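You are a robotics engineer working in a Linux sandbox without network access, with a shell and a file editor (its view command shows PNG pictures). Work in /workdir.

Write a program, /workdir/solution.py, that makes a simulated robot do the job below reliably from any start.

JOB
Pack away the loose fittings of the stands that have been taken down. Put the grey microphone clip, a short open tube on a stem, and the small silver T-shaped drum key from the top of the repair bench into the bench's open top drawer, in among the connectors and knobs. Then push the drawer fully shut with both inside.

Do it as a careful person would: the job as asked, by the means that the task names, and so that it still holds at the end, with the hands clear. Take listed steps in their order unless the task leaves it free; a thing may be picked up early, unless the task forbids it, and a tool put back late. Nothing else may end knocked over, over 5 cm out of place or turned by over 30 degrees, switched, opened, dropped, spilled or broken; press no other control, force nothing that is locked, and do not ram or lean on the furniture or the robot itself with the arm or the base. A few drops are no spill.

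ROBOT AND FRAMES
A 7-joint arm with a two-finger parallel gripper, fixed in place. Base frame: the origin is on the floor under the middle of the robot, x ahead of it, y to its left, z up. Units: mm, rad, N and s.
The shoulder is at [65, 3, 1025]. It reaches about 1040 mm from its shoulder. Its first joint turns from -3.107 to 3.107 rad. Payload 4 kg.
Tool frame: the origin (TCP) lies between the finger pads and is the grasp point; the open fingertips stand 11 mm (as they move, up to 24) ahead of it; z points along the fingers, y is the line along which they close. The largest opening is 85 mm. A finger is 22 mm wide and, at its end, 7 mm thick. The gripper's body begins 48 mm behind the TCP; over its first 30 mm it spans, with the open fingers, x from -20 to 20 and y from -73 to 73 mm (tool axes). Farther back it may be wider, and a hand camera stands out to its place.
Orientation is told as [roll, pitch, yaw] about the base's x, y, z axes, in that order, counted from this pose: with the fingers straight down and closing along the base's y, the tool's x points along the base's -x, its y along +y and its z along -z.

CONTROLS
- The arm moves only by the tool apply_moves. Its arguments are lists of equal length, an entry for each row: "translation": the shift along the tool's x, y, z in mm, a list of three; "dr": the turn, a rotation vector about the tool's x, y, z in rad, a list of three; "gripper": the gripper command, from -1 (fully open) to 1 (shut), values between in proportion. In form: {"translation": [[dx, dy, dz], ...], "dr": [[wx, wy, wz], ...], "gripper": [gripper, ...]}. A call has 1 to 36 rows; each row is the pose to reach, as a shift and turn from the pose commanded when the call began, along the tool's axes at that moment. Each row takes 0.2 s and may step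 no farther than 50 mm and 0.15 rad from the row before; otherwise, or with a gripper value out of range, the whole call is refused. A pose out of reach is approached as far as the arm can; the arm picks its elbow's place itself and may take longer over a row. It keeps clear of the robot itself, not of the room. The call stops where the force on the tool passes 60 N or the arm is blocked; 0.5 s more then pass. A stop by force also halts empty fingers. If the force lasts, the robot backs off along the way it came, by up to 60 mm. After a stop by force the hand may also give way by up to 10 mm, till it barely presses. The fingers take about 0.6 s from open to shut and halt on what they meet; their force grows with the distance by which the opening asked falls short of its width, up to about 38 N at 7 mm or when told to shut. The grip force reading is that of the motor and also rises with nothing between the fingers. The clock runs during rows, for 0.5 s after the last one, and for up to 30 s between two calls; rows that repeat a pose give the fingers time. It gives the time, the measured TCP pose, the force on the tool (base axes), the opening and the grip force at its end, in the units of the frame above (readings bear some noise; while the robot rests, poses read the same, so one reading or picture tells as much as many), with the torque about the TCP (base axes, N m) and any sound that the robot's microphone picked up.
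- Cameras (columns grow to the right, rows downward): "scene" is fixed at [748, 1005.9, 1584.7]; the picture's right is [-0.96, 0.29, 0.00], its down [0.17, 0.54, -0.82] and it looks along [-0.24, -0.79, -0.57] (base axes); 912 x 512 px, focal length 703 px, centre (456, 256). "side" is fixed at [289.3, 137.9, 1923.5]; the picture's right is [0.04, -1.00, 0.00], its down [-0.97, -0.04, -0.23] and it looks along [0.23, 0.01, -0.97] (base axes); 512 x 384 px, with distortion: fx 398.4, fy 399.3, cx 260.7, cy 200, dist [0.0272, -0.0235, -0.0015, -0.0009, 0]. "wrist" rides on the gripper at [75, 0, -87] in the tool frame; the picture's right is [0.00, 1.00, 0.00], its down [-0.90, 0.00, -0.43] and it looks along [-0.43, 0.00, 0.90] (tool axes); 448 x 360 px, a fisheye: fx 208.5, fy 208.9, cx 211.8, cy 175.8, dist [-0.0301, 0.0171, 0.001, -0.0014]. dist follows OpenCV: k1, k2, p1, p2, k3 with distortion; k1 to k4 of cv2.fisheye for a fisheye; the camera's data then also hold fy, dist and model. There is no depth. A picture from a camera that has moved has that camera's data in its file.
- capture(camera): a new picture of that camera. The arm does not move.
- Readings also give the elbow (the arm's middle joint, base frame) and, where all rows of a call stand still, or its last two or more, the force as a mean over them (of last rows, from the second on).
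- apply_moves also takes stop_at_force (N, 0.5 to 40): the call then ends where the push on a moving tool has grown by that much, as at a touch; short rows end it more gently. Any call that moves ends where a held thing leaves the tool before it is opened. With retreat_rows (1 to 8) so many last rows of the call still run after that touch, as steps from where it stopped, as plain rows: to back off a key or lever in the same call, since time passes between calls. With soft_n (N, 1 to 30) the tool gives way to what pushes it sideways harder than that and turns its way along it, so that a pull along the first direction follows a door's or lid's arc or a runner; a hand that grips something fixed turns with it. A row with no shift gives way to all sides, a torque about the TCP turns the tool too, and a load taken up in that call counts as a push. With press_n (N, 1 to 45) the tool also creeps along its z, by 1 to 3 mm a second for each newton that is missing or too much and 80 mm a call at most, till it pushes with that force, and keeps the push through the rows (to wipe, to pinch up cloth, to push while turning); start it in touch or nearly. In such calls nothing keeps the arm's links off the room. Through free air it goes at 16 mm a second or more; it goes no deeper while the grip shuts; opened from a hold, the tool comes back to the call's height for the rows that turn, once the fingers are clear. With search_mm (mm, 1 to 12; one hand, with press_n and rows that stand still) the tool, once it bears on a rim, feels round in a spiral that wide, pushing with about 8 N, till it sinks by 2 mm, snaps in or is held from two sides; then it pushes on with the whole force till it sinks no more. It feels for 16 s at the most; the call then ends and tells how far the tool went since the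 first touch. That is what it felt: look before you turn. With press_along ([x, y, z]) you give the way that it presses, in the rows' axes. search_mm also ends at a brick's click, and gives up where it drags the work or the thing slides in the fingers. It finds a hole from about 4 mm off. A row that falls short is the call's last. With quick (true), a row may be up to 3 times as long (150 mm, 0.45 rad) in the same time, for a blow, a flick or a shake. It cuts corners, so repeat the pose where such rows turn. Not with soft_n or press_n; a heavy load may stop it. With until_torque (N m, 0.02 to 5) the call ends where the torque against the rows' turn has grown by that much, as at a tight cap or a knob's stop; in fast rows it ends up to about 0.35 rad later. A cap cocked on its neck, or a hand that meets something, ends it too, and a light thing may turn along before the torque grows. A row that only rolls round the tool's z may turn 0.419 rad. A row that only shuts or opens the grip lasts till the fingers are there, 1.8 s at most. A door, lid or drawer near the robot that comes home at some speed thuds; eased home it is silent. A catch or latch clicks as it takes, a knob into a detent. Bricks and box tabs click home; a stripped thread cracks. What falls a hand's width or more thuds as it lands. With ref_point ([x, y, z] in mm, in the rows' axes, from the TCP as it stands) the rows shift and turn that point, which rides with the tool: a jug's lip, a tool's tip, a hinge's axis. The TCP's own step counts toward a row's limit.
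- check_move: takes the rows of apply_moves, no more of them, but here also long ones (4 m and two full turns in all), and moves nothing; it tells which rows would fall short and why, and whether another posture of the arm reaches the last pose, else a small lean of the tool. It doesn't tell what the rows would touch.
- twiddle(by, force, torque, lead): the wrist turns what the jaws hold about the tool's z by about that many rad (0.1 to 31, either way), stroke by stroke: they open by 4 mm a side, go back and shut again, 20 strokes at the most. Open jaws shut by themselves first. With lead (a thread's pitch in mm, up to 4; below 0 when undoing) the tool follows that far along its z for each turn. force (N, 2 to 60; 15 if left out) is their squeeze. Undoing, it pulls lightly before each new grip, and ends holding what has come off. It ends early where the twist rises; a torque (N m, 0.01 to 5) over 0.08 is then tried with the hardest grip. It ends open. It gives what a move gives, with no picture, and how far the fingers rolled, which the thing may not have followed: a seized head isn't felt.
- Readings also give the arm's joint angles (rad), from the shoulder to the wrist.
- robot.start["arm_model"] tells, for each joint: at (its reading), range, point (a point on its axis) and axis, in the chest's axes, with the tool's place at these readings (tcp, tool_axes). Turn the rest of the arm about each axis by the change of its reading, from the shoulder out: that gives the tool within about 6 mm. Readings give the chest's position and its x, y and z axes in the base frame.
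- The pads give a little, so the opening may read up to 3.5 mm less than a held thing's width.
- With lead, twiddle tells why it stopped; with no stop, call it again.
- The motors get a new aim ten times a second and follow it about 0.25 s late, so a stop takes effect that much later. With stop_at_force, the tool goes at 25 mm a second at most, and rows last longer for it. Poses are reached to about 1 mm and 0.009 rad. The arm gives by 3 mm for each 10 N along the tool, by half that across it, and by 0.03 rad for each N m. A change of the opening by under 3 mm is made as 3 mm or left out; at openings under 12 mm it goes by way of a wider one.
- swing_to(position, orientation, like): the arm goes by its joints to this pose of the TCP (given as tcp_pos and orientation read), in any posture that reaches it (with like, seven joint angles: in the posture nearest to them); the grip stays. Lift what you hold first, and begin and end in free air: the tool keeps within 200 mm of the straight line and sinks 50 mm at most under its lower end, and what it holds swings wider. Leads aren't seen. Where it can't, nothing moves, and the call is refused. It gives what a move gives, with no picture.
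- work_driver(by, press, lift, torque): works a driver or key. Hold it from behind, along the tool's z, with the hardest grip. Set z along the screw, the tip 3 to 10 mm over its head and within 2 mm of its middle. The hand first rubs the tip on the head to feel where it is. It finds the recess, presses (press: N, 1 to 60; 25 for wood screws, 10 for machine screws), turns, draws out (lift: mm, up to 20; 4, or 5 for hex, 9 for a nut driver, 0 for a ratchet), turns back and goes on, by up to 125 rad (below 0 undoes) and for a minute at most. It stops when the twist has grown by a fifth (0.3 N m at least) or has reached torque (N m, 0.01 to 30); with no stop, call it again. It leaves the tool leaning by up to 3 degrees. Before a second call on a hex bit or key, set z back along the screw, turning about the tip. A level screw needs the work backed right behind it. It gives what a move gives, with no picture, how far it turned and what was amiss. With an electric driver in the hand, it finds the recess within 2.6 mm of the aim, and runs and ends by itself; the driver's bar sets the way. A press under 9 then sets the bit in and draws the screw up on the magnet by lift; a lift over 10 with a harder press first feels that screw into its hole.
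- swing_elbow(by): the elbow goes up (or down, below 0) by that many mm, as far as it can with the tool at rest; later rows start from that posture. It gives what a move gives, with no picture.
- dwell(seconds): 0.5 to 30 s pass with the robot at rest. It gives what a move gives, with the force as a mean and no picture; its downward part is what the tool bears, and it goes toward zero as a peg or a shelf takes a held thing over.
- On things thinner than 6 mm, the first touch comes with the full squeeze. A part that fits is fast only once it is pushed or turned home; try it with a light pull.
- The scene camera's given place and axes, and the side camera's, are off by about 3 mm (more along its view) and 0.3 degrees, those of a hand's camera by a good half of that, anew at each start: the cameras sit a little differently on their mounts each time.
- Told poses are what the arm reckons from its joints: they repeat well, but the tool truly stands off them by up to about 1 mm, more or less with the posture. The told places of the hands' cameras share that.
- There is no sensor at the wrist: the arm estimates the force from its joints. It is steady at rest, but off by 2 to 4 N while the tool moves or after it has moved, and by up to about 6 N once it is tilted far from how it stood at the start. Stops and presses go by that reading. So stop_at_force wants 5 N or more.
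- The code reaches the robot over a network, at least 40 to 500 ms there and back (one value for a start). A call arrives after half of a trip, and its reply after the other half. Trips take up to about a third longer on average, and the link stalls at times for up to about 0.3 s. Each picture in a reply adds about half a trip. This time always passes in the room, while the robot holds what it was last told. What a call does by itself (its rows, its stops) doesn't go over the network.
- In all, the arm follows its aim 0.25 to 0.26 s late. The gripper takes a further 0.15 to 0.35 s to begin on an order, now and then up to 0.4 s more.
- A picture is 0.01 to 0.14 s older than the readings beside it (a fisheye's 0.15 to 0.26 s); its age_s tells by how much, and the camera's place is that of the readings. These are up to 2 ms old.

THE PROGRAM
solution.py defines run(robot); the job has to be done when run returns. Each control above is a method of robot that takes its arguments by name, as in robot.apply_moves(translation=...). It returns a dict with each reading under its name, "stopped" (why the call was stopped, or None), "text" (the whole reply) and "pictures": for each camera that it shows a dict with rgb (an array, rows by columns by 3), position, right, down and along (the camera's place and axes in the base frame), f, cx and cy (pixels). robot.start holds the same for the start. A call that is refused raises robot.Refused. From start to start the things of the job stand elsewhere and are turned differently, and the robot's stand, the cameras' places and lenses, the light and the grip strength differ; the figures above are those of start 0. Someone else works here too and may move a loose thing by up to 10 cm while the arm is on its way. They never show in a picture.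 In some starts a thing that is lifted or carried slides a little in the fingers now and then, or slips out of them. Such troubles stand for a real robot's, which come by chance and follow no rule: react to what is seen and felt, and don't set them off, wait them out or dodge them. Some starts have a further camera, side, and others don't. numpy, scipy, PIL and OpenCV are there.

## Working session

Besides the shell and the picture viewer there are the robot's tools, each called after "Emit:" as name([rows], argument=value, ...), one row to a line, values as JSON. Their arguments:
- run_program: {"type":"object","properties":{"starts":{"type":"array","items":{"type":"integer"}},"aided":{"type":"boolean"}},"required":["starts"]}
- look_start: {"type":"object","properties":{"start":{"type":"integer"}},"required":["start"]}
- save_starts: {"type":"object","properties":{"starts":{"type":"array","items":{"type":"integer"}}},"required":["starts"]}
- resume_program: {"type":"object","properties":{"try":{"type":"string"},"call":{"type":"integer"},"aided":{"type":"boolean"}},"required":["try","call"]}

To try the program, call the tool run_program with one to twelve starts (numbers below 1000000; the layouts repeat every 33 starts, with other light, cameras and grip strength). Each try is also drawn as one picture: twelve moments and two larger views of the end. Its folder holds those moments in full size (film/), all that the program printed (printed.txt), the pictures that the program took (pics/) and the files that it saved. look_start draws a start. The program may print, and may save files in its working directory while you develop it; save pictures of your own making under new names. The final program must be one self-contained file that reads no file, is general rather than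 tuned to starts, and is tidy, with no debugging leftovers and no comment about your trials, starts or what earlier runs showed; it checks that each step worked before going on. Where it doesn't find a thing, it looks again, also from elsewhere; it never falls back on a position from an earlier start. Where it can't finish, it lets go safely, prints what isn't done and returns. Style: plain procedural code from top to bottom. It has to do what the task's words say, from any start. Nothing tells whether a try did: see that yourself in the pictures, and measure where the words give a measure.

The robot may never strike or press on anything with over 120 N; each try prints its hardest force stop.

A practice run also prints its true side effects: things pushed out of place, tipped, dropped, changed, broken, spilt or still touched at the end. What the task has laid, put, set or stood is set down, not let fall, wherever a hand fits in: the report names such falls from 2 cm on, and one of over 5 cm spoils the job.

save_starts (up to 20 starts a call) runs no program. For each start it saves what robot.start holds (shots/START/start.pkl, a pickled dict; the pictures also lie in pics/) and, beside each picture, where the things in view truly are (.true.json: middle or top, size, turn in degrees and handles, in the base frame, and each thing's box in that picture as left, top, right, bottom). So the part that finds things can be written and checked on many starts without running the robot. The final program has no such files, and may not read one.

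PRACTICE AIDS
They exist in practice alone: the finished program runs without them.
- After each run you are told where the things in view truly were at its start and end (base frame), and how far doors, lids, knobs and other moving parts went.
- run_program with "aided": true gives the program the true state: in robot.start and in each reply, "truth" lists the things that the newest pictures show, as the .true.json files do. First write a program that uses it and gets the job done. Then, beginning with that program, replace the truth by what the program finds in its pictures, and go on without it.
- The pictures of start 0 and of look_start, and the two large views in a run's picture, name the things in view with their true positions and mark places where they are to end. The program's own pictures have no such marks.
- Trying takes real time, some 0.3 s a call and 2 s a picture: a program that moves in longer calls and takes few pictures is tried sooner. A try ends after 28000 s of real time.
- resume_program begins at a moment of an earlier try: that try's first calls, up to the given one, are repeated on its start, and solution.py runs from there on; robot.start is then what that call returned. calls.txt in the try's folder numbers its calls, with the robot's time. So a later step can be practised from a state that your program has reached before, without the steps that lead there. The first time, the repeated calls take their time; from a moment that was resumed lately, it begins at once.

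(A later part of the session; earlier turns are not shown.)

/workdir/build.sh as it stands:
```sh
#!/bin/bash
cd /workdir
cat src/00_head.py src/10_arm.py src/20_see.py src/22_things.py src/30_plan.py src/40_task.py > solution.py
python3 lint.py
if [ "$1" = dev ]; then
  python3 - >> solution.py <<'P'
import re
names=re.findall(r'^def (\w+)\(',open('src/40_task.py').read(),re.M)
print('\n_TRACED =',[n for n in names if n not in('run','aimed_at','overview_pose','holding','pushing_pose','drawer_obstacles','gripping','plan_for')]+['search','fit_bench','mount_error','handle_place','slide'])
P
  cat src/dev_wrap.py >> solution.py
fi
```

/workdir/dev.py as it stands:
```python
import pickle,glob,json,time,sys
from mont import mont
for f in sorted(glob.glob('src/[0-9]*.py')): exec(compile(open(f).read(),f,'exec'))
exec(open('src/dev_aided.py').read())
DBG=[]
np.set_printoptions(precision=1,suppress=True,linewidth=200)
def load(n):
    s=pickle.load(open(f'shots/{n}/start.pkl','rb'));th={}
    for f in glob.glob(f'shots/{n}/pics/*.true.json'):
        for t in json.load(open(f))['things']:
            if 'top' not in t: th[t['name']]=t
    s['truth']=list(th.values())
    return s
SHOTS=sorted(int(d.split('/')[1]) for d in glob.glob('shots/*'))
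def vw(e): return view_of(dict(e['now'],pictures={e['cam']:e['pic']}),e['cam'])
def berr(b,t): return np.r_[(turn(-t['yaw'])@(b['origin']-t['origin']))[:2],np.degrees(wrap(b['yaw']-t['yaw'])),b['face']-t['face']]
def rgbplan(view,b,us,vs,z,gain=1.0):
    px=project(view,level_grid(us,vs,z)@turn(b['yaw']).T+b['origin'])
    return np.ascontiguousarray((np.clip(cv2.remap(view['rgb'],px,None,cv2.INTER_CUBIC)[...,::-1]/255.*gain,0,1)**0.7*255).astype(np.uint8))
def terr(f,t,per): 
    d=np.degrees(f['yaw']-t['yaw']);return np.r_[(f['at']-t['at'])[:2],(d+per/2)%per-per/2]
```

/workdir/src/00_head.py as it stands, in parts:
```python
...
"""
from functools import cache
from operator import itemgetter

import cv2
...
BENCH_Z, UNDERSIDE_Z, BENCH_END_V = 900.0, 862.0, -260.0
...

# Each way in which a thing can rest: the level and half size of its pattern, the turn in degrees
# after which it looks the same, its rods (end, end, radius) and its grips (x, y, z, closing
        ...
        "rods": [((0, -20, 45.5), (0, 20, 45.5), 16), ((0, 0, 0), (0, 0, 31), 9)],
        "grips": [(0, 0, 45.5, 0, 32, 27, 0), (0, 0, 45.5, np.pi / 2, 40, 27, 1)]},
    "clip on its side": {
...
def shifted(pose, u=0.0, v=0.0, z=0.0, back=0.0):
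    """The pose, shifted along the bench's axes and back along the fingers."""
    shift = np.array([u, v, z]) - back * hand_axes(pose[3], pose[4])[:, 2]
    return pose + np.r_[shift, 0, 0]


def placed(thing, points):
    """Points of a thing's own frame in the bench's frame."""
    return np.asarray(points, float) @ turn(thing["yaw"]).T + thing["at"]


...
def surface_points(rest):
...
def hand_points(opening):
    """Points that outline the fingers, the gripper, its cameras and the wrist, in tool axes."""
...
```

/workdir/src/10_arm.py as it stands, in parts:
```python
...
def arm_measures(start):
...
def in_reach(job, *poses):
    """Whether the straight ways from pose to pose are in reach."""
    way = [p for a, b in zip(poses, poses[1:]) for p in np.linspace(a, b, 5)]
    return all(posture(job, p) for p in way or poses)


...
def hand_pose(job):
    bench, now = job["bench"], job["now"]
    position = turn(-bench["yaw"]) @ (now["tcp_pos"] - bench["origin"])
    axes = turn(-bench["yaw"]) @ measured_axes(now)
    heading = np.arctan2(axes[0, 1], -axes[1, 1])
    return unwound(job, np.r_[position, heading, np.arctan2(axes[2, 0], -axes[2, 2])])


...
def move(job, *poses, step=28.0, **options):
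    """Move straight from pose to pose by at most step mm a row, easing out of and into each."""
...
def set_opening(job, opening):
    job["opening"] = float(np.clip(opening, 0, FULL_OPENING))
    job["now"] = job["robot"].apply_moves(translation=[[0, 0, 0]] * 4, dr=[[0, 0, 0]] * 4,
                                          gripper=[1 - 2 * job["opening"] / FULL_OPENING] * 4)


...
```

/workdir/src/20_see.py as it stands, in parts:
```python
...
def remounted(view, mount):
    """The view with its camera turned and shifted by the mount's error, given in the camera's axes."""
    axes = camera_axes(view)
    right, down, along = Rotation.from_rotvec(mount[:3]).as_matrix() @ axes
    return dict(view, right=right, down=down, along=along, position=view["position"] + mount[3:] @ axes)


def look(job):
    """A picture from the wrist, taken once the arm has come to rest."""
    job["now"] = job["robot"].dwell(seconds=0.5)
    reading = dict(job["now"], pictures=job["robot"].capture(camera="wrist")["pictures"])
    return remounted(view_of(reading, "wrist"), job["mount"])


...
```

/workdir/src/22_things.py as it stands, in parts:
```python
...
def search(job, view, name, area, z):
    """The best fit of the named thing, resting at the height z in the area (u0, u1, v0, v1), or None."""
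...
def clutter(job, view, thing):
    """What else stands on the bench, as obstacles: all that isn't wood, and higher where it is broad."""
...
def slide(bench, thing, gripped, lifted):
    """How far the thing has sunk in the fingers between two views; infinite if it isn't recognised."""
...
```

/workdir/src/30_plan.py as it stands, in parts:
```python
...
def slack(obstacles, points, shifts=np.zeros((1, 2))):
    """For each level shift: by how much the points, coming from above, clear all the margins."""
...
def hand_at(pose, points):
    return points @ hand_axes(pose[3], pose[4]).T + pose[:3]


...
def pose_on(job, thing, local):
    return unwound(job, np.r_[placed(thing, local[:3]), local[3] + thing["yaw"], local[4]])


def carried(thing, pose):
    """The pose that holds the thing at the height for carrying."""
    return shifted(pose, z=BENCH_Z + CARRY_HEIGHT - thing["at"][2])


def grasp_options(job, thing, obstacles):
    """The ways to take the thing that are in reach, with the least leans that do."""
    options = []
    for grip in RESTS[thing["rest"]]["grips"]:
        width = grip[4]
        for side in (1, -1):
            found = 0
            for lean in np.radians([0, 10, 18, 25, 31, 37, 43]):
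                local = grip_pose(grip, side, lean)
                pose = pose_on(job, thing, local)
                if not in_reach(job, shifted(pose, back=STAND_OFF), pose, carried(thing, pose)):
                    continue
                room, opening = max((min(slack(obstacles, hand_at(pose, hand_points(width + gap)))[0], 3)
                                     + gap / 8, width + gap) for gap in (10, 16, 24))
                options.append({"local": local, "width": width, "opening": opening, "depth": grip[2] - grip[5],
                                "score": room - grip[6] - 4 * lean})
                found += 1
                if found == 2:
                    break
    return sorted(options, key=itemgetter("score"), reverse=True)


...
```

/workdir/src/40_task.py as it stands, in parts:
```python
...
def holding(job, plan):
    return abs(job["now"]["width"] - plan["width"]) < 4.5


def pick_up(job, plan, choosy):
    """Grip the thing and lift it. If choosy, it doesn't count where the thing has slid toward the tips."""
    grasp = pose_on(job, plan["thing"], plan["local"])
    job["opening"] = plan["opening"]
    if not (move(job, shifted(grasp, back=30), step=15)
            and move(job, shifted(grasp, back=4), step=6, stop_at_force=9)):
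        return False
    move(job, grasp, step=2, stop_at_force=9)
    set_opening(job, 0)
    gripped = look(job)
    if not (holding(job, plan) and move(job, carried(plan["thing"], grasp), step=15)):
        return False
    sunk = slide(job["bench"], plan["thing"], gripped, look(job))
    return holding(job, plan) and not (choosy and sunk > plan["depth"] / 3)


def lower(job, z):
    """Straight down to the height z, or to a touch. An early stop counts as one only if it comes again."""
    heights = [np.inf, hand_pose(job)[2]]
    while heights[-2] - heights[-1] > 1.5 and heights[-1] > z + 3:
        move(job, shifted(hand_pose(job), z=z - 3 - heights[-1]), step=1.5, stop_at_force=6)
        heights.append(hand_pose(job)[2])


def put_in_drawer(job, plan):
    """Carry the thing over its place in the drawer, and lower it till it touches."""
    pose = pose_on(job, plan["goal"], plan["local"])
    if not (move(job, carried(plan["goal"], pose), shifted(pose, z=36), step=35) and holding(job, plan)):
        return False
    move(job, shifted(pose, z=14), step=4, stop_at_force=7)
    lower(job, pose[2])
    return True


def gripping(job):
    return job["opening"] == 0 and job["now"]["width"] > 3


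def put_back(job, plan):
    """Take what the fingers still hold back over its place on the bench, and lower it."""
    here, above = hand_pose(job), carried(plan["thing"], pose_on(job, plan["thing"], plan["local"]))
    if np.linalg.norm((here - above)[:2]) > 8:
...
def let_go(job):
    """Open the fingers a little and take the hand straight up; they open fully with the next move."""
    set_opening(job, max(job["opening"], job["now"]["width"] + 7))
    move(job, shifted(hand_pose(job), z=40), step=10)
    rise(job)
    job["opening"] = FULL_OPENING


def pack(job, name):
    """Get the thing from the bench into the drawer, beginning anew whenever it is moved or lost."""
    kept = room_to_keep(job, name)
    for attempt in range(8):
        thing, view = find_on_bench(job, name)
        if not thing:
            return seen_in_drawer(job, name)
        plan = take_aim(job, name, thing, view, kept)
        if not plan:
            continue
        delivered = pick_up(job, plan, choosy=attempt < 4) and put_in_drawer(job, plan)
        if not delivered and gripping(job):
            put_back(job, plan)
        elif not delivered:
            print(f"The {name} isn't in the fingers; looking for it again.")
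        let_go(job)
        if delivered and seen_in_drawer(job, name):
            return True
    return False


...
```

```bash
cd /workdir && python3 - <<'EOF'
import re
def sub(f,a,b):
    s=open(f).read(); assert s.count(a)==1,(f,a,s.count(a)); open(f,'w').write(s.replace(a,b))
H,P,T='src/00_head.py','src/30_plan.py','src/40_task.py'
sub(H,'from functools import cache\n','from functools import cache\nfrom itertools import product\n')
sub(H,'''# Each way in which a thing can rest''','''# The cost of a grip that serves for a short, low move, but for carrying only as a last resort.
POOR_GRIP = 8

# Each way in which a thing can rest''')
sub(H,'(0, 0, 45.5, np.pi / 2, 40, 27, 1)]','(0, 0, 45.5, np.pi / 2, 40, 27, POOR_GRIP)]')
sub(P,'''"score": room - grip[6] - 4 * lean})''','''"poor": grip[6] == POOR_GRIP, "score": room - grip[6] - 4 * lean})''')
s=open(P).read()
s+='''

def handier_pose(job, plan, obstacles):
    """The nearest pose, by a clear way over the bench, that leaves the thing in reach of a good grip."""
    thing, start = plan["thing"], pose_on(job, plan["thing"], plan["local"])
    body, hand = placed(thing, surface_points(thing["rest"])), hand_points(plan["opening"])
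    steps = product(range(0, 40 - round(thing["at"][0]), -15), range(-100, 101, 20), range(-60, 61, 15))
    for u, v, degrees in sorted(steps, key=np.linalg.norm)[1:500]:
        goal = dict(thing, at=thing["at"] + [u, v, 0], yaw=thing["yaw"] + np.radians(degrees))
        end = pose_on(job, goal, plan["local"])
        if (goal["at"][1] > BENCH_END_V + 40 and in_reach(job, start, end, carried(goal, end))
                and slack(obstacles, body, np.linspace([u / 9, v / 9], [u, v], 9)).min() > 3
                and slack(obstacles, hand_at(end, hand))[0] > 0):
            options = grasp_options(job, dict(goal, at=goal["at"] + [10, 0, 0]), obstacles)
            if options and not options[0]["poor"]:
                return end
    return None
'''
open(P,'w').write(s)
s=open(T).read()
a=s.index('def pick_up(');b=s.index('def lower(')
s=s[:a]+'''def take_hold(job, plan):
    """Lower the open fingers around the thing, and shut them on it."""
    grasp = pose_on(job, plan["thing"], plan["local"])
    job["opening"] = plan["opening"]
    if not (move(job, shifted(grasp, back=30), step=15)
            and move(job, shifted(grasp, back=4), step=6, stop_at_force=9)):
        return False
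    move(job, grasp, step=2, stop_at_force=9)
    set_opening(job, 0)
    return holding(job, plan)


def lift(job, plan, choosy):
    """Lift the thing. If choosy, it doesn't count where the thing has slid toward the fingertips."""
    gripped = look(job)
    if not move(job, carried(plan["thing"], pose_on(job, plan["thing"], plan["local"])), step=15):
        return False
    sunk = slide(job["bench"], plan["thing"], gripped, look(job))
    return holding(job, plan) and not (choosy and sunk > plan["depth"] / 3)


'''+s[b:]
open(T,'w').write(s)
sub(T,'''def put_in_drawer(job, plan):''','''def draw_nearer(job, plan, pose):
    """Move the thing, just clear of the bench, till the hand has the pose, and set it down."""
    if take_hold(job, plan):
        move(job, shifted(hand_pose(job), z=6), shifted(pose, z=6), step=8, stop_at_force=12)
        lower(job, pose[2])


def put_in_drawer(job, plan):''')
sub(T,'''def gripping(job):
    return job["opening"] == 0 and job["now"]["width"] > 3
''','''def gripping(job):
    """Whether the fingers are shut on something, once they have come to rest."""
    if job["opening"] > 0:
        return False
    set_opening(job, 0)
    return job["now"]["width"] > 3
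''')
sub(T,'''        delivered = pick_up(job, plan, choosy=attempt < 4) and put_in_drawer(job, plan)
''','''        choosy = attempt < 4
        handier = handier_pose(job, plan, clutter(job, view, thing)) if choosy and plan["poor"] else None
        if handier is not None:
            draw_nearer(job, plan, handier)
            let_go(job)
            continue
        delivered = take_hold(job, plan) and lift(job, plan, choosy) and put_in_drawer(job, plan)
''')
EOF
./build.sh dev; cat summ2.py; cat > t_hand.py <<'EOF'
exec(open('dev.py').read())
for r in ('3320','3322'):
    L=pickle.load(open(f'runs/016_start{r}/log.pkl','rb'));s=pickle.load(open(f'runs/016_start{r}/start.pkl','rb'))
    e=L[4];job={'bench':e['bench'],'arm':arm_measures(s),'now':e['now'],'mount':e['mount'],'wood':e['wood']}
    view=remounted(vw(e),e['mount'])
    t0=search(job,view,'microphone clip',(150,210,-60,0),BENCH_Z)
    obs=clutter(job,view,t0)
    for du,dv,dy in [(0,0,0),(0,0,15),(0,0,-15),(64,-18,-8),(40,30,0),(90,10,0),(0,-20,20),(-110,120,20),(60,20,30)]:
        t=dict(t0,at=t0['at']+[du,dv,0],yaw=t0['yaw']+np.radians(dy))
        o=grasp_options(job,t,obs)
        if not o: print(r,t['at'],'none');continue
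        if not o[0]['poor']: print(r,t['at'],dy,'good');continue
        c=time.process_time();plan=dict(o[0],thing=t);p=handier_pose(job,plan,obs);a=pose_on(job,t,plan['local'])
        print(r,t['at'],dy,'lean',round(np.degrees(a[4])),None if p is None else (np.round((p-a)[:2]),round(np.degrees(p[3]-a[3]))),'%.1fs'%(time.process_time()-c))
EOF
timeout 500 python3 -u t_hand.py
```

```text
unused: []
long lines: [] lines 1066
import sys,re,glob
for r in sorted(sum([glob.glob(a) for a in sys.argv[1:]],[])):
    L=open(r+'/out.txt').read().split('\n');out=[];last=None
    for i,l in enumerate(L):
        m=re.search(r'search (microphone clip|drum key) -> (None|\{rest (.*?), at \[(.*?)\], yaw .*score ([-\d.]+))',l)
        if m:
            z=m.group(4) and m.group(4).split()
            out.append('-' if not z else ('d' if z[2].startswith('724') else m.group(1)[0].replace('d','K').replace('m','C'))+m.group(5)[1:]+('' if m.group(3) in('clip standing','key lying') else '('+m.group(3)+')'))
        m=re.search(r'take_aim (microphone clip|drum key) -> \{width (\d+).*room ([-\d.]+), thing.*?\[(.*?)\]',l)
        if m: out.append('| w%s @%s room%.0f'%(m.group(2),','.join('%.0f'%float(x) for x in m.group(4).split()[:2]),float(m.group(3))))
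        if 'take_aim' in l and '-> None' in l: out.append('AIM-NONE')
        m=re.search(r'#\d+ t(\d+) \[(.*?)\] \[(.*?)\] F \[(.*?)\] w ([\d.]+)(.*)',l)
        if m:
            last=([float(x) for x in m.group(2).split()],m.group(3).split(),float(m.group(5)))
            if 'left the tool' in l: out.append('LOST at %s'%last[0])
            elif 'stopped' in l and 'as much as was asked' not in l: out.append('STOP '+m.group(6)[:80])
            if 'click' in l: out.append('click u%.0f F%s'%(last[0][0],m.group(4).split(',')[0]))
        if 'slide ->' in l and l.split()[2]!='0': out.append('SLIDE'+l.split()[2])
        if 'pick_up ->' in l: out.append('L%s'%last[1][1]+('' if 'True' in l else ' PICK-FAIL w%.1f'%last[2]))
        if 'put_back ->' in l: out.append('PUTBACK')
        if 'handle_place' in l: out.append('h'+l.split()[2])
        if 'bench error' in l: out.append(l[12:].replace(' ',''). split(']')[0]+']')
    print(r[5:],' '.join(out))
3320 [178. -33. 900.] 0 lean 18 (array([0., 1.]), -15) 0.1s
3320 [178. -33. 900.] 15 lean 18 (array([-15.,   1.]), -15) 0.3s
3320 [178. -33. 900.] -15 good
3320 [242. -51. 900.] -8 lean 25 (array([-15.,   1.]), -15) 0.1s
3320 [218.  -3. 900.] 0 lean 25 (array([0., 1.]), -15) 0.0s
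3320 [268. -23. 900.] 0 lean 31 (array([-30., -18.]), -30) 1.7s
3320 [178. -53. 900.] 20 lean 10 (array([-15.,  -0.]), 15) 0.2s
3320 [ 68.  87. 900.] 20 good
3320 [238. -13. 900.] 30 lean 25 (array([-29., -21.]), 15) 0.8s
3322 [179. -26. 900.] 0 lean 25 (array([-15., -19.]), -15) 0.4s
3322 [179. -26. 900.] 15 lean 25 (array([-15., -18.]), -30) 0.6s
3322 [179. -26. 900.] -15 good
3322 [243. -44. 900.] -8 lean 37 (array([-45.,   1.]), -15) 1.0s
3322 [219.   4. 900.] 0 lean 37 (array([-60.,   1.]), -15) 2.3s
3322 [269. -16. 900.] 0 lean 43 (array([-59., -37.]), -30) 3.7s
3322 [179. -46. 900.] 20 lean 25 (array([-14., -21.]), 30) 0.9s
3322 [ 69.  94. 900.] 20 lean 18 (array([-15.,   1.]), -15) 0.1s
3322 [239.  -6. 900.] 30 lean 37 (array([-43., -42.]), 30) 2.7s
```

```bash
cd /workdir && python3 - <<'EOF'
s=open('summ2.py').read()
s=s.replace("""if 'pick_up ->' in l:""","""if 'draw_nearer ->' in l: out.append('DRAWN')
        if l.strip().startswith('lift -> False'): out.append('LIFT-FAIL')
        if 'pick_up ->' in l or 'take_hold ->' in l:""")
open('summ2.py','w').write(s)
EOF
python3 -c "print([n%33 for n in (3320,3322,3353,3355,3388,3326,3327,3328,3329,3330,3331,3332)])"
```

```text
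[20, 22, 20, 22, 22, 26, 27, 28, 29, 30, 31, 32]
```

Emit:
run_program(starts=[3320,3322,3353,3355,3388,3326,3327,3328,3329,3330,3331,3332], aided=true)

```text
start 3320: the program ran to its end; ended at 282 s after 100 calls; force stops 0; side effects: none; picture: runs/018_start3320/film.png
truly, at the start (base frame, mm): microphone clip middle [748.0, 243.0, 931.0], turned -176.0 degrees; top bench drawer top [600.0, 280.0, 724.0], turned -90.0 degrees; drum key middle [628.0, 359.0, 905.0], turned 46.0 degrees; top bench drawer middle [533.0, 280.0, 758.0], slid to 250.0 (shut 0.0, open 400.0); spare knob middle [400.0, 220.0, 732.0], turned 102.0 degrees; spare knob middle [400.0, 185.0, 732.0], turned 35.0 degrees; cable connector middle [416.0, 278.0, 733.0], turned 6.0 degrees; spare knob middle [400.0, 150.0, 732.0], turned -113.0 degrees; cable connector middle [416.0, 318.0, 733.0], turned 6.0 degrees; spare knob middle [445.0, 220.0, 732.0], turned -159.0 degrees; spare knob middle [400.0, 115.0, 732.0], turned 125.0 degrees; spare knob middle [445.0, 185.0, 732.0], turned 179.0 degrees; spare knob middle [445.0, 150.0, 732.0], turned -28.0 degrees; cable connector middle [416.0, 358.0, 733.0], turned 7.0 degrees; spare knob middle [445.0, 115.0, 732.0], turned -175.0 degrees; spare knob middle [490.0, 220.0, 732.0], turned 136.0 degrees
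truly, at the end (base frame, mm): microphone clip middle [700.0, 342.0, 755.0], turned -180.0 degrees; drum key middle [716.0, 235.0, 729.0], turned 90.0 degrees; top bench drawer middle [783.0, 280.0, 758.0], slid to -0.0 (shut 0.0, open 400.0); ceramic fuse middle [686.0, 289.0, 903.0], turned 90.0 degrees; ceramic fuse middle [685.0, 234.0, 903.0], turned -79.0 degrees; ceramic fuse middle [695.0, 255.0, 903.0], turned 76.0 degrees; ceramic fuse middle [696.0, 202.0, 903.0], turned -89.0 degrees; fuse checker power button middle [708.0, 400.0, 927.0], slid to -0.0 (shut 0.0, open 2.0); fuse checker middle [740.0, 380.0, 914.0], turned -90.0 degrees; pliers middle [632.0, 500.0, 908.0], turned -100.0 degrees; cable connector middle [666.0, 278.0, 733.0], turned 6.0 degrees; spare knob middle [650.0, 220.0, 733.0], turned 102.0 degrees; cable connector middle [666.0, 318.0, 733.0], turned 6.0 degrees; bench rag middle [769.0, 119.0, 902.0], its own corners [[723.0, 67.0, 901.0], [727.0, 65.0, 902.0], [728.0, 68.0, 903.0], [724.0, 69.0, 905.0]], 27% lying open; spare knob middle [650.0, 185.0, 733.0], turned 35.0 degrees; cable connector middle [666.0, 358.0, 733.0], turned 7.0 degrees
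truly, parts that move: top bench drawer slides from 0 (shut) to 400 (open) mm: 250 at the start, -0 to 250 on the way, -0 at the end; fuse checker power button slides from 0 (shut) to 2 (open) mm: -0 at the start, -0 to -0 on the way, -0 at the end; label printer power button slides from 0 (shut) to 2 (open) mm: -0 at the start, -0 to -0 on the way, -0 at the end; label printer print button slides from 0 (shut) to 2 (open) mm: -0 at the start, -0 to -0 on the way, -0 at the end; label printer lid turns from 0 (shut) to 100 (open) degrees: -0 at the start, -0 to -0 on the way, -0 at the end
Done: the clip and the key are in the drawer, and it is shut.

start 3322: the program ran to its end; ended at 273 s after 104 calls; force stops 0; side effects: none; picture: runs/018_start3322/film.png
truly, at the start (base frame, mm): microphone clip middle [798.0, 301.0, 931.0], turned -177.0 degrees; top bench drawer top [650.0, 330.0, 724.0], turned -90.0 degrees; drum key middle [660.0, 351.0, 905.0], turned 109.0 degrees; top bench drawer middle [583.0, 330.0, 758.0], slid to 250.0 (shut 0.0, open 400.0)
truly, at the end (base frame, mm): microphone clip middle [827.0, 297.0, 755.0], turned 75.0 degrees; drum key middle [770.0, 283.0, 729.0], turned 90.0 degrees; top bench drawer middle [833.0, 330.0, 758.0], slid to -0.0 (shut 0.0, open 400.0); ceramic fuse middle [736.0, 339.0, 903.0], turned 90.0 degrees; ceramic fuse middle [735.0, 284.0, 903.0], turned -79.0 degrees; ceramic fuse middle [745.0, 305.0, 903.0], turned 76.0 degrees; ceramic fuse middle [746.0, 252.0, 903.0], turned -89.0 degrees; fuse checker power button middle [758.0, 450.0, 927.0], slid to -0.0 (shut 0.0, open 2.0); fuse checker middle [790.0, 430.0, 914.0], turned -90.0 degrees; pliers middle [682.0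, 550.0, 908.0], turned -100.0 degrees; cable connector middle [716.0, 328.0, 733.0], turned 6.0 degrees; spare knob middle [700.0, 270.0, 733.0], turned 102.0 degrees; cable connector middle [716.0, 368.0, 733.0], turned 6.0 degrees; bench rag middle [819.0, 169.0, 902.0], its own corners [[773.0, 117.0, 901.0], [777.0, 115.0, 902.0], [778.0, 118.0, 903.0], [774.0, 119.0, 905.0]], 27% lying open; spare knob middle [700.0, 235.0, 733.0], turned 35.0 degrees; cable connector middle [716.0, 408.0, 733.0], turned 7.0 degrees
truly, parts that move: top bench drawer slides from 0 (shut) to 400 (open) mm: 250 at the start, -0 to 250 on the way, -0 at the end; fuse checker power button slides from 0 (shut) to 2 (open) mm: -0 at the start, -0 to -0 on the way, -0 at the end; label printer power button slides from 0 (shut) to 2 (open) mm: -0 at the start, -0 to -0 on the way, -0 at the end; label printer print button slides from 0 (shut) to 2 (open) mm: -0 at the start, -0 to -0 on the way, -0 at the end; label printer lid turns from 0 (shut) to 100 (open) degrees: -0 at the start, -0 to -0 on the way, -0 at the end
Done: the clip and the key are in the drawer, and it is shut.

start 3353: the program ran to its end; ended at 304 s after 100 calls; force stops 0; side effects: none; picture: runs/018_start3353/film.png
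truly, at the start (base frame, mm): microphone clip middle [748.0, 243.0, 931.0], turned -176.0 degrees; top bench drawer top [600.0, 280.0, 724.0], turned -90.0 degrees; drum key middle [628.0, 359.0, 905.0], turned 46.0 degrees; top bench drawer middle [533.0, 280.0, 758.0], slid to 250.0 (shut 0.0, open 400.0)
truly, at the end (base frame, mm): microphone clip middle [705.0, 424.0, 755.0], turned 166.0 degrees; drum key middle [717.0, 235.0, 729.0], turned 90.0 degrees; top bench drawer middle [783.0, 280.0, 758.0], slid to -0.0 (shut 0.0, open 400.0); ceramic fuse middle [686.0, 289.0, 903.0], turned 90.0 degrees; ceramic fuse middle [685.0, 234.0, 903.0], turned -79.0 degrees; ceramic fuse middle [695.0, 255.0, 903.0], turned 76.0 degrees; ceramic fuse middle [696.0, 202.0, 903.0], turned -89.0 degrees; fuse checker power button middle [708.0, 400.0, 927.0], slid to -0.0 (shut 0.0, open 2.0); fuse checker middle [740.0, 380.0, 914.0], turned -90.0 degrees; pliers middle [632.0, 500.0, 908.0], turned -100.0 degrees; cable connector middle [666.0, 278.0, 733.0], turned 6.0 degrees; spare knob middle [650.0, 220.0, 733.0], turned 102.0 degrees; cable connector middle [666.0, 318.0, 733.0], turned 6.0 degrees; bench rag middle [769.0, 119.0, 902.0], its own corners [[723.0, 67.0, 901.0], [727.0, 65.0, 902.0], [728.0, 68.0, 903.0], [724.0, 69.0, 905.0]], 27% lying open; spare knob middle [650.0, 185.0, 733.0], turned 35.0 degrees; cable connector middle [666.0, 358.0, 733.0], turned 7.0 degrees
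truly, parts that move: top bench drawer slides from 0 (shut) to 400 (open) mm: 250 at the start, -0 to 250 on the way, -0 at the end; fuse checker power button slides from 0 (shut) to 2 (open) mm: -0 at the start, -0 to -0 on the way, -0 at the end; label printer power button slides from 0 (shut) to 2 (open) mm: -0 at the start, -0 to -0 on the way, -0 at the end; label printer print button slides from 0 (shut) to 2 (open) mm: -0 at the start, -0 to -0 on the way, -0 at the end; label printer lid turns from 0 (shut) to 100 (open) degrees: -0 at the start, -0 to -0 on the way, -0 at the end; valve tester power switch turns from 0 (shut) to 24 (open) degrees: -0 at the start, -0 to -0 on the way, -0 at the end
Done: the clip and the key are in the drawer, and it is shut.

start 3355: the program ran to its end; ended at 320 s after 105 calls; force stops 0; side effects: none; picture: runs/018_start3355/film.png
truly, at the start (base frame, mm): microphone clip middle [798.0, 301.0, 931.0], turned -177.0 degrees; top bench drawer top [650.0, 330.0, 724.0], turned -90.0 degrees; drum key middle [660.0, 351.0, 905.0], turned 109.0 degrees; top bench drawer middle [583.0, 330.0, 758.0], slid to 250.0 (shut 0.0, open 400.0)
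truly, at the end (base frame, mm): microphone clip middle [767.0, 218.0, 755.0], turned 0.0 degrees; drum key middle [751.0, 298.0, 729.0], turned 0.0 degrees; top bench drawer middle [833.0, 330.0, 758.0], slid to -0.0 (shut 0.0, open 400.0); ceramic fuse middle [736.0, 339.0, 903.0], turned 90.0 degrees; ceramic fuse middle [735.0, 284.0, 903.0], turned -79.0 degrees; ceramic fuse middle [745.0, 305.0, 903.0], turned 76.0 degrees; ceramic fuse middle [746.0, 252.0, 903.0], turned -89.0 degrees; fuse checker power button middle [758.0, 450.0, 927.0], slid to -0.0 (shut 0.0, open 2.0); fuse checker middle [790.0, 430.0, 914.0], turned -90.0 degrees; pliers middle [682.0, 550.0, 908.0], turned -100.0 degrees; cable connector middle [716.0, 328.0, 733.0], turned 6.0 degrees; spare knob middle [700.0, 270.0, 733.0], turned 102.0 degrees; cable connector middle [716.0, 368.0, 733.0], turned 6.0 degrees; bench rag middle [819.0, 169.0, 902.0], its own corners [[773.0, 117.0, 901.0], [777.0, 115.0, 902.0], [778.0, 118.0, 903.0], [774.0, 119.0, 905.0]], 27% lying open; spare knob middle [700.0, 235.0, 733.0], turned 35.0 degrees; cable connector middle [716.0, 408.0, 733.0], turned 7.0 degrees
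truly, parts that move: top bench drawer slides from 0 (shut) to 400 (open) mm: 250 at the start, -0 to 250 on the way, -0 at the end; fuse checker power button slides from 0 (shut) to 2 (open) mm: -0 at the start, -0 to -0 on the way, -0 at the end; label printer power button slides from 0 (shut) to 2 (open) mm: -0 at the start, -0 to -0 on the way, -0 at the end; label printer print button slides from 0 (shut) to 2 (open) mm: -0 at the start, -0 to -0 on the way, -0 at the end; label printer lid turns from 0 (shut) to 100 (open) degrees: -0 at the start, -0 to -0 on the way, -0 at the end
Done: the clip and the key are in the drawer, and it is shut.

start 3388: the program ran to its end; ended at 193 s after 62 calls; force stops 0; side effects: none; picture: runs/018_start3388/film.png
truly, at the start (base frame, mm): microphone clip middle [798.0, 301.0, 931.0], turned -177.0 degrees; top bench drawer top [650.0, 330.0, 724.0], turned -90.0 degrees; drum key middle [660.0, 351.0, 905.0], turned 109.0 degrees; top bench drawer middle [583.0, 330.0, 758.0], slid to 250.0 (shut 0.0, open 400.0)
truly, at the end (base frame, mm): microphone clip middle [851.0, 325.0, 931.0], turned 164.0 degrees; top bench drawer top [650.0, 330.0, 724.0], turned -90.0 degrees; drum key middle [660.0, 351.0, 905.0], turned 109.0 degrees; top bench drawer middle [583.0, 330.0, 758.0], slid to 250.0 (shut 0.0, open 400.0); ceramic fuse middle [735.0, 284.0, 903.0], turned -79.0 degrees; ceramic fuse middle [746.0, 252.0, 903.0], turned -89.0 degrees; ceramic fuse middle [745.0, 305.0, 903.0], turned 76.0 degrees; ceramic fuse middle [736.0, 339.0, 903.0], turned 90.0 degrees; bench rag middle [819.0, 169.0, 902.0], its own corners [[773.0, 117.0, 901.0], [777.0, 115.0, 902.0], [778.0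, 118.0, 903.0], [774.0, 119.0, 905.0]], 27% lying open; fuse checker power button middle [758.0, 450.0, 927.0], slid to -0.0 (shut 0.0, open 2.0); fuse checker middle [790.0, 430.0, 914.0], turned -90.0 degrees; spare knob middle [585.0, 270.0, 732.0], turned -153.0 degrees; spare knob middle [585.0, 235.0, 732.0], turned -133.0 degrees; pliers middle [682.0, 550.0, 908.0], turned -100.0 degrees; cable connector middle [626.0, 328.0, 733.0], turned 7.0 degrees; spare knob middle [585.0, 200.0, 732.0], turned 166.0 degrees
truly, parts that move: top bench drawer slides from 0 (shut) to 400 (open) mm: 250 at the start, 250 to 250 on the way, 250 at the end; fuse checker power button slides from 0 (shut) to 2 (open) mm: -0 at the start, -0 to -0 on the way, -0 at the end; label printer power button slides from 0 (shut) to 2 (open) mm: -0 at the start, -0 to -0 on the way, -0 at the end; label printer print button slides from 0 (shut) to 2 (open) mm: -0 at the start, -0 to -0 on the way, -0 at the end; label printer lid turns from 0 (shut) to 100 (open) degrees: -0 at the start, -0 to -0 on the way, -0 at the end
The microphone clip isn't in the fingers; looking for it again.
Not done: the microphone clip wasn't seen to be in the drawer.
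Not done: the drum key wasn't seen to be in the drawer.
Not done: the drawer wasn't seen to be shut.

start 3326: the program ran to its end; ended at 333 s after 130 calls; force stops 0; side effects: none; picture: runs/018_start3326/film.png
truly, at the start (base frame, mm): microphone clip middle [725.0, -7.0, 931.0], turned 88.0 degrees; top bench drawer top [650.0, 230.0, 724.0], turned -90.0 degrees; drum key middle [675.0, 216.0, 905.0], turned 172.0 degrees; top bench drawer middle [583.0, 230.0, 758.0], slid to 250.0 (shut 0.0, open 400.0)
truly, at the end (base frame, mm): microphone clip middle [769.0, 119.0, 755.0], turned 90.0 degrees; drum key middle [769.0, 183.0, 729.0], turned 90.0 degrees; top bench drawer middle [833.0, 230.0, 758.0], slid to -0.0 (shut 0.0, open 400.0); ceramic fuse middle [736.0, 239.0, 903.0], turned 90.0 degrees; ceramic fuse middle [735.0, 184.0, 903.0], turned -79.0 degrees; ceramic fuse middle [745.0, 205.0, 903.0], turned 76.0 degrees; ceramic fuse middle [746.0, 152.0, 903.0], turned -89.0 degrees; fuse checker power button middle [758.0, 350.0, 927.0], slid to -0.0 (shut 0.0, open 2.0); fuse checker middle [790.0, 330.0, 914.0], turned -90.0 degrees; pliers middle [682.0, 450.0, 908.0], turned -100.0 degrees; cable connector middle [716.0, 228.0, 733.0], turned 6.0 degrees; spare knob middle [700.0, 170.0, 733.0], turned 102.0 degrees; cable connector middle [716.0, 268.0, 733.0], turned 6.0 degrees; bench rag middle [819.0, 69.0, 902.0], its own corners [[773.0, 17.0, 901.0], [777.0, 15.0, 902.0], [778.0, 18.0, 903.0], [774.0, 19.0, 905.0]], 27% lying open; spare knob middle [700.0, 135.0, 733.0], turned 35.0 degrees; cable connector middle [716.0, 308.0, 733.0], turned 7.0 degrees
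truly, parts that move: top bench drawer slides from 0 (shut) to 400 (open) mm: 250 at the start, -0 to 250 on the way, -0 at the end; fuse checker power button slides from 0 (shut) to 2 (open) mm: -0 at the start, -0 to -0 on the way, -0 at the end; label printer print button slides from 0 (shut) to 2 (open) mm: -0 at the start, -0 to -0 on the way, -0 at the end; label printer power button slides from 0 (shut) to 2 (open) mm: -0 at the start, -0 to -0 on the way, -0 at the end
The drum key isn't in the fingers; looking for it again.
Done: the clip and the key are in the drawer, and it is shut.

start 3327: the program ran to its end; ended at 315 s after 125 calls; force stops 0; side effects: none; picture: runs/018_start3327/film.png
truly, at the start (base frame, mm): microphone clip middle [656.0, 37.0, 931.0], turned -4.0 degrees; top bench drawer top [650.0, 280.0, 724.0], turned -90.0 degrees; drum key middle [807.0, 237.0, 905.0], turned 113.0 degrees; top bench drawer middle [583.0, 280.0, 758.0], slid to 250.0 (shut 0.0, open 400.0); spare knob middle [450.0, 220.0, 732.0], turned 102.0 degrees; cable connector middle [466.0, 278.0, 733.0], turned 6.0 degrees; cable connector middle [466.0, 318.0, 733.0], turned 6.0 degrees; spare knob middle [450.0, 185.0, 732.0], turned 35.0 degrees; cable connector middle [466.0, 358.0, 733.0], turned 7.0 degrees
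truly, at the end (base frame, mm): microphone clip middle [752.0, 338.0, 755.0], turned 0.0 degrees; drum key middle [789.0, 244.0, 729.0], turned 166.0 degrees; top bench drawer middle [833.0, 280.0, 758.0], slid to -0.0 (shut 0.0, open 400.0); ceramic fuse middle [736.0, 289.0, 903.0], turned 90.0 degrees; ceramic fuse middle [735.0, 234.0, 903.0], turned -79.0 degrees; ceramic fuse middle [745.0, 255.0, 903.0], turned 76.0 degrees; ceramic fuse middle [746.0, 202.0, 903.0], turned -89.0 degrees; fuse checker power button middle [758.0, 400.0, 927.0], slid to -0.0 (shut 0.0, open 2.0); fuse checker middle [790.0, 380.0, 914.0], turned -90.0 degrees; pliers middle [682.0, 500.0, 908.0], turned -100.0 degrees; cable connector middle [716.0, 278.0, 733.0], turned 6.0 degrees; spare knob middle [700.0, 220.0, 733.0], turned 102.0 degrees; cable connector middle [716.0, 318.0, 733.0], turned 6.0 degrees; bench rag middle [819.0, 119.0, 902.0], its own corners [[773.0, 67.0, 901.0], [777.0, 65.0, 902.0], [778.0, 68.0, 903.0], [774.0, 69.0, 905.0]], 27% lying open; spare knob middle [700.0, 185.0, 733.0], turned 35.0 degrees; cable connector middle [716.0, 358.0, 733.0], turned 7.0 degrees
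truly, parts that move: top bench drawer slides from 0 (shut) to 400 (open) mm: 250 at the start, -0 to 250 on the way, -0 at the end; fuse checker power button slides from 0 (shut) to 2 (open) mm: -0 at the start, -0 to -0 on the way, -0 at the end; label printer power button slides from 0 (shut) to 2 (open) mm: -0 at the start, -0 to -0 on the way, -0 at the end; label printer print button slides from 0 (shut) to 2 (open) mm: -0 at the start, -0 to -0 on the way, -0 at the end; label printer lid turns from 0 (shut) to 100 (open) degrees: -0 at the start, -0 to -0 on the way, -0 at the end; valve tester power switch turns from 0 (shut) to 24 (open) degrees: -0 at the start, -0 to -0 on the way, -0 at the end
The drum key isn't in the fingers; looking for it again.
Done: the clip and the key are in the drawer, and it is shut.

start 3328: the program ran to its end; ended at 329 s after 121 calls; force stops 0; side effects: none; picture: runs/018_start3328/film.png
truly, at the start (base frame, mm): microphone clip middle [775.0, 151.0, 931.0], turned -26.0 degrees; top bench drawer top [700.0, 280.0, 724.0], turned -90.0 degrees; drum key middle [735.0, 355.0, 905.0], turned -128.0 degrees; top bench drawer middle [633.0, 280.0, 758.0], slid to 250.0 (shut 0.0, open 400.0); spare knob middle [500.0, 150.0, 732.0], turned -113.0 degrees; spare knob middle [500.0, 115.0, 732.0], turned 125.0 degrees
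truly, at the end (base frame, mm): microphone clip middle [861.0, 167.0, 755.0], turned -45.0 degrees; drum key middle [818.0, 237.0, 729.0], turned 91.0 degrees; top bench drawer middle [883.0, 280.0, 758.0], slid to -0.0 (shut 0.0, open 400.0); ceramic fuse middle [786.0, 289.0, 903.0], turned 90.0 degrees; ceramic fuse middle [785.0, 234.0, 903.0], turned -79.0 degrees; ceramic fuse middle [795.0, 255.0, 903.0], turned 76.0 degrees; ceramic fuse middle [796.0, 202.0, 903.0], turned -89.0 degrees; fuse checker power button middle [808.0, 400.0, 927.0], slid to -0.0 (shut 0.0, open 2.0); fuse checker middle [840.0, 380.0, 914.0], turned -90.0 degrees; pliers middle [732.0, 500.0, 908.0], turned -100.0 degrees; cable connector middle [766.0, 278.0, 733.0], turned 6.0 degrees; spare knob middle [750.0, 220.0, 733.0], turned 102.0 degrees; cable connector middle [766.0, 318.0, 733.0], turned 6.0 degrees; bench rag middle [869.0, 119.0, 902.0], its own corners [[823.0, 67.0, 901.0], [827.0, 65.0, 902.0], [828.0, 68.0, 903.0], [824.0, 69.0, 905.0]], 27% lying open; spare knob middle [750.0, 185.0, 733.0], turned 35.0 degrees; cable connector middle [766.0, 358.0, 733.0], turned 7.0 degrees
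truly, parts that move: top bench drawer slides from 0 (shut) to 400 (open) mm: 250 at the start, -0 to 250 on the way, -0 at the end; fuse checker power button slides from 0 (shut) to 2 (open) mm: -0 at the start, -0 to -0 on the way, -0 at the end; label printer print button slides from 0 (shut) to 2 (open) mm: -0 at the start, -0 to -0 on the way, -0 at the end; label printer power button slides from 0 (shut) to 2 (open) mm: -0 at the start, -0 to -0 on the way, -0 at the end
The drum key isn't in the fingers; looking for it again.
The drum key isn't in the fingers; looking for it again.
Done: the clip and the key are in the drawer, and it is shut.

start 3329: the program ran to its end; ended at 310 s after 112 calls; force stops 0; side effects: none; picture: runs/018_start3329/film.png
truly, at the start (base frame, mm): microphone clip middle [496.0, -77.0, 931.0], turned -133.0 degrees; top bench drawer top [587.0, 21.0, 724.0], turned -135.0 degrees; drum key middle [715.0, -132.0, 905.0], turned 88.0 degrees; top bench drawer middle [540.0, 68.0, 758.0], slid to 250.0 (shut 0.0, open 400.0); ceramic fuse middle [599.0, -102.0, 903.0], turned -134.0 degrees; ceramic fuse middle [615.0, -71.0, 903.0], turned -124.0 degrees; ceramic fuse middle [637.0, -64.0, 903.0], turned 31.0 degrees; ceramic fuse middle [654.0, -33.0, 903.0], turned 45.0 degrees; bench rag middle [593.0, -212.0, 902.0], its own corners [[523.0, -217.0, 901.0], [525.0, -221.0, 902.0], [528.0, -219.0, 903.0], [526.0, -216.0, 905.0]], 27% lying open
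truly, at the end (base frame, mm): microphone clip middle [592.0, -142.0, 755.0], turned 135.0 degrees; drum key middle [636.0, -96.0, 729.0], turned 42.0 degrees; top bench drawer middle [717.0, -108.0, 758.0], slid to -0.0 (shut 0.0, open 400.0); ceramic fuse middle [654.0, -33.0, 903.0], turned 45.0 degrees; ceramic fuse middle [615.0, -71.0, 903.0], turned -124.0 degrees; ceramic fuse middle [637.0, -64.0, 903.0], turned 31.0 degrees; ceramic fuse middle [599.0, -102.0, 903.0], turned -134.0 degrees; fuse checker power button middle [748.0, 30.0, 927.0], slid to -0.0 (shut 0.0, open 2.0); fuse checker middle [757.0, -7.0, 914.0], turned -135.0 degrees; pliers middle [766.0, 155.0, 908.0], turned -145.0 degrees; cable connector middle [632.0, -27.0, 733.0], turned -39.0 degrees; spare knob middle [580.0, -56.0, 733.0], turned 57.0 degrees; cable connector middle [660.0, 2.0, 733.0], turned -39.0 degrees; bench rag middle [593.0, -212.0, 902.0], its own corners [[523.0, -217.0, 901.0], [525.0, -221.0, 902.0], [528.0, -219.0, 903.0], [526.0, -216.0, 905.0]], 27% lying open; spare knob middle [555.0, -81.0, 733.0], turned -10.0 degrees; cable connector middle [688.0, 30.0, 733.0], turned -38.0 degrees
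truly, parts that move: top bench drawer slides from 0 (shut) to 400 (open) mm: 250 at the start, -0 to 250 on the way, -0 at the end; fuse checker power button slides from 0 (shut) to 2 (open) mm: -0 at the start, -0 to -0 on the way, -0 at the end; label printer power button slides from 0 (shut) to 2 (open) mm: -0 at the start, -0 to -0 on the way, -0 at the end; label printer print button slides from 0 (shut) to 2 (open) mm: -0 at the start, -0 to -0 on the way, -0 at the end; valve tester power switch turns from 0 (shut) to 24 (open) degrees: -0 at the start, -0 to -0 on the way, -0 at the end; label printer lid turns from 0 (shut) to 100 (open) degrees: -0 at the start, -0 to -0 on the way, -0 at the end
Done: the clip and the key are in the drawer, and it is shut.

start 3330: the program ran to its end; ended at 303 s after 104 calls; force stops 0; side effects: none; picture: runs/018_start3330/film.png
truly, at the start (base frame, mm): microphone clip middle [730.0, 90.0, 931.0], turned -80.0 degrees; top bench drawer top [650.0, 280.0, 724.0], turned -90.0 degrees; drum key middle [655.0, 214.0, 905.0], turned -173.0 degrees; top bench drawer middle [583.0, 280.0, 758.0], slid to 250.0 (shut 0.0, open 400.0); cable connector middle [466.0, 358.0, 733.0], turned 7.0 degrees; cable connector middle [466.0, 402.0, 733.0], turned -4.0 degrees; cable connector middle [466.0, 318.0, 733.0], turned 6.0 degrees
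truly, at the end (base frame, mm): microphone clip middle [768.0, 167.0, 755.0], turned -180.0 degrees; drum key middle [768.0, 231.0, 729.0], turned 90.0 degrees; top bench drawer middle [833.0, 280.0, 758.0], slid to -0.0 (shut 0.0, open 400.0); ceramic fuse middle [736.0, 289.0, 903.0], turned 90.0 degrees; ceramic fuse middle [735.0, 234.0, 903.0], turned -79.0 degrees; ceramic fuse middle [745.0, 255.0, 903.0], turned 76.0 degrees; ceramic fuse middle [746.0, 202.0, 903.0], turned -89.0 degrees; fuse checker power button middle [758.0, 400.0, 927.0], slid to -0.0 (shut 0.0, open 2.0); fuse checker middle [790.0, 380.0, 914.0], turned -90.0 degrees; pliers middle [682.0, 500.0, 908.0], turned -100.0 degrees; cable connector middle [716.0, 278.0, 733.0], turned 6.0 degrees; spare knob middle [700.0, 220.0, 733.0], turned 102.0 degrees; cable connector middle [716.0, 318.0, 733.0], turned 6.0 degrees; bench rag middle [819.0, 119.0, 902.0], its own corners [[773.0, 67.0, 901.0], [777.0, 65.0, 902.0], [778.0, 68.0, 903.0], [774.0, 69.0, 905.0]], 27% lying open; spare knob middle [700.0, 185.0, 733.0], turned 35.0 degrees; cable connector middle [716.0, 358.0, 733.0], turned 7.0 degrees
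truly, parts that move: top bench drawer slides from 0 (shut) to 400 (open) mm: 250 at the start, -0 to 250 on the way, -0 at the end; fuse checker power button slides from 0 (shut) to 2 (open) mm: -0 at the start, -0 to -0 on the way, -0 at the end; label printer print button slides from 0 (shut) to 2 (open) mm: -0 at the start, -0 to -0 on the way, -0 at the end; label printer power button slides from 0 (shut) to 2 (open) mm: -0 at the start, -0 to -0 on the way, -0 at the end
The drum key isn't in the fingers; looking for it again.
Done: the clip and the key are in the drawer, and it is shut.

start 3331: the program ran to its end; ended at 277 s after 89 calls; force stops 0; side effects: none; picture: runs/018_start3331/film.png
truly, at the start (base frame, mm): microphone clip middle [712.0, 158.0, 931.0], turned -62.0 degrees; top bench drawer top [650.0, 280.0, 724.0], turned -90.0 degrees; drum key middle [824.0, 247.0, 905.0], turned 141.0 degrees; top bench drawer middle [583.0, 280.0, 758.0], slid to 250.0 (shut 0.0, open 400.0)
truly, at the end (base frame, mm): microphone clip middle [752.0, 340.0, 755.0], turned 180.0 degrees; drum key middle [789.0, 240.0, 729.0], turned 164.0 degrees; top bench drawer middle [833.0, 280.0, 758.0], slid to -0.0 (shut 0.0, open 400.0); ceramic fuse middle [736.0, 289.0, 903.0], turned 90.0 degrees; ceramic fuse middle [735.0, 234.0, 903.0], turned -79.0 degrees; ceramic fuse middle [745.0, 255.0, 903.0], turned 76.0 degrees; ceramic fuse middle [746.0, 202.0, 903.0], turned -89.0 degrees; fuse checker power button middle [758.0, 400.0, 927.0], slid to -0.0 (shut 0.0, open 2.0); fuse checker middle [790.0, 380.0, 914.0], turned -90.0 degrees; pliers middle [682.0, 500.0, 908.0], turned -100.0 degrees; cable connector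 middle [716.0, 278.0, 733.0], turned 6.0 degrees; spare knob middle [700.0, 220.0, 733.0], turned 102.0 degrees; cable connector middle [716.0, 318.0, 733.0], turned 6.0 degrees; bench rag middle [819.0, 119.0, 902.0], its own corners [[773.0, 67.0, 901.0], [777.0, 65.0, 902.0], [778.0, 68.0, 903.0], [774.0, 69.0, 905.0]], 27% lying open; cable connector middle [716.0, 358.0, 733.0], turned 7.0 degrees; spare knob middle [700.0, 185.0, 733.0], turned 35.0 degrees
truly, parts that move: top bench drawer slides from 0 (shut) to 400 (open) mm: 250 at the start, -0 to 250 on the way, -0 at the end; fuse checker power button slides from 0 (shut) to 2 (open) mm: -0 at the start, -0 to -0 on the way, -0 at the end; label printer print button slides from 0 (shut) to 2 (open) mm: -0 at the start, -0 to -0 on the way, -0 at the end; label printer power button slides from 0 (shut) to 2 (open) mm: -0 at the start, -0 to -0 on the way, -0 at the end; label printer lid turns from 0 (shut) to 100 (open) degrees: -0 at the start, -0 to -0 on the way, -0 at the end; valve tester power switch turns from 0 (shut) to 24 (open) degrees: -0 at the start, -0 to -0 on the way, -0 at the end
Done: the clip and the key are in the drawer, and it is shut.

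start 3332: the program ran to its end; ended at 256 s after 90 calls; force stops 0; side effects: none; picture: runs/018_start3332/film.png
truly, at the start (base frame, mm): microphone clip middle [821.0, 200.0, 931.0], turned -78.0 degrees; top bench drawer top [650.0, 230.0, 724.0], turned -90.0 degrees; drum key middle [667.0, 118.0, 905.0], turned -148.0 degrees; top bench drawer middle [583.0, 230.0, 758.0], slid to 250.0 (shut 0.0, open 400.0)
truly, at the end (base frame, mm): microphone clip middle [768.0, 118.0, 755.0], turned -180.0 degrees; drum key middle [769.0, 183.0, 729.0], turned 90.0 degrees; top bench drawer middle [833.0, 230.0, 758.0], slid to -0.0 (shut 0.0, open 400.0); ceramic fuse middle [736.0, 239.0, 903.0], turned 90.0 degrees; ceramic fuse middle [735.0, 184.0, 903.0], turned -79.0 degrees; ceramic fuse middle [745.0, 205.0, 903.0], turned 76.0 degrees; ceramic fuse middle [746.0, 152.0, 903.0], turned -89.0 degrees; fuse checker power button middle [758.0, 350.0, 927.0], slid to -0.0 (shut 0.0, open 2.0); fuse checker middle [790.0, 330.0, 914.0], turned -90.0 degrees; pliers middle [682.0, 450.0, 908.0], turned -100.0 degrees; cable connector middle [716.0, 228.0, 733.0], turned 6.0 degrees; spare knob middle [700.0, 170.0, 733.0], turned 102.0 degrees; cable connector middle [716.0, 268.0, 733.0], turned 6.0 degrees; cable connector middle [716.0, 308.0, 733.0], turned 7.0 degrees; bench rag middle [819.0, 69.0, 902.0], its own corners [[773.0, 17.0, 901.0], [777.0, 15.0, 902.0], [778.0, 18.0, 903.0], [774.0, 19.0, 905.0]], 27% lying open; spare knob middle [700.0, 135.0, 733.0], turned 35.0 degrees
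truly, parts that move: top bench drawer slides from 0 (shut) to 400 (open) mm: 250 at the start, -0 to 250 on the way, -0 at the end; fuse checker power button slides from 0 (shut) to 2 (open) mm: -0 at the start, -0 to -0 on the way, -0 at the end; label printer power button slides from 0 (shut) to 2 (open) mm: -0 at the start, -0 to -0 on the way, -0 at the end; label printer print button slides from 0 (shut) to 2 (open) mm: -0 at the start, -0 to -0 on the way, -0 at the end; label printer lid turns from 0 (shut) to 100 (open) degrees: -0 at the start, -0 to -0 on the way, -0 at the end; valve tester power switch turns from 0 (shut) to 24 (open) degrees: -0 at the start, -0 to -0 on the way, -0 at the end
Done: the clip and the key are in the drawer, and it is shut.
```

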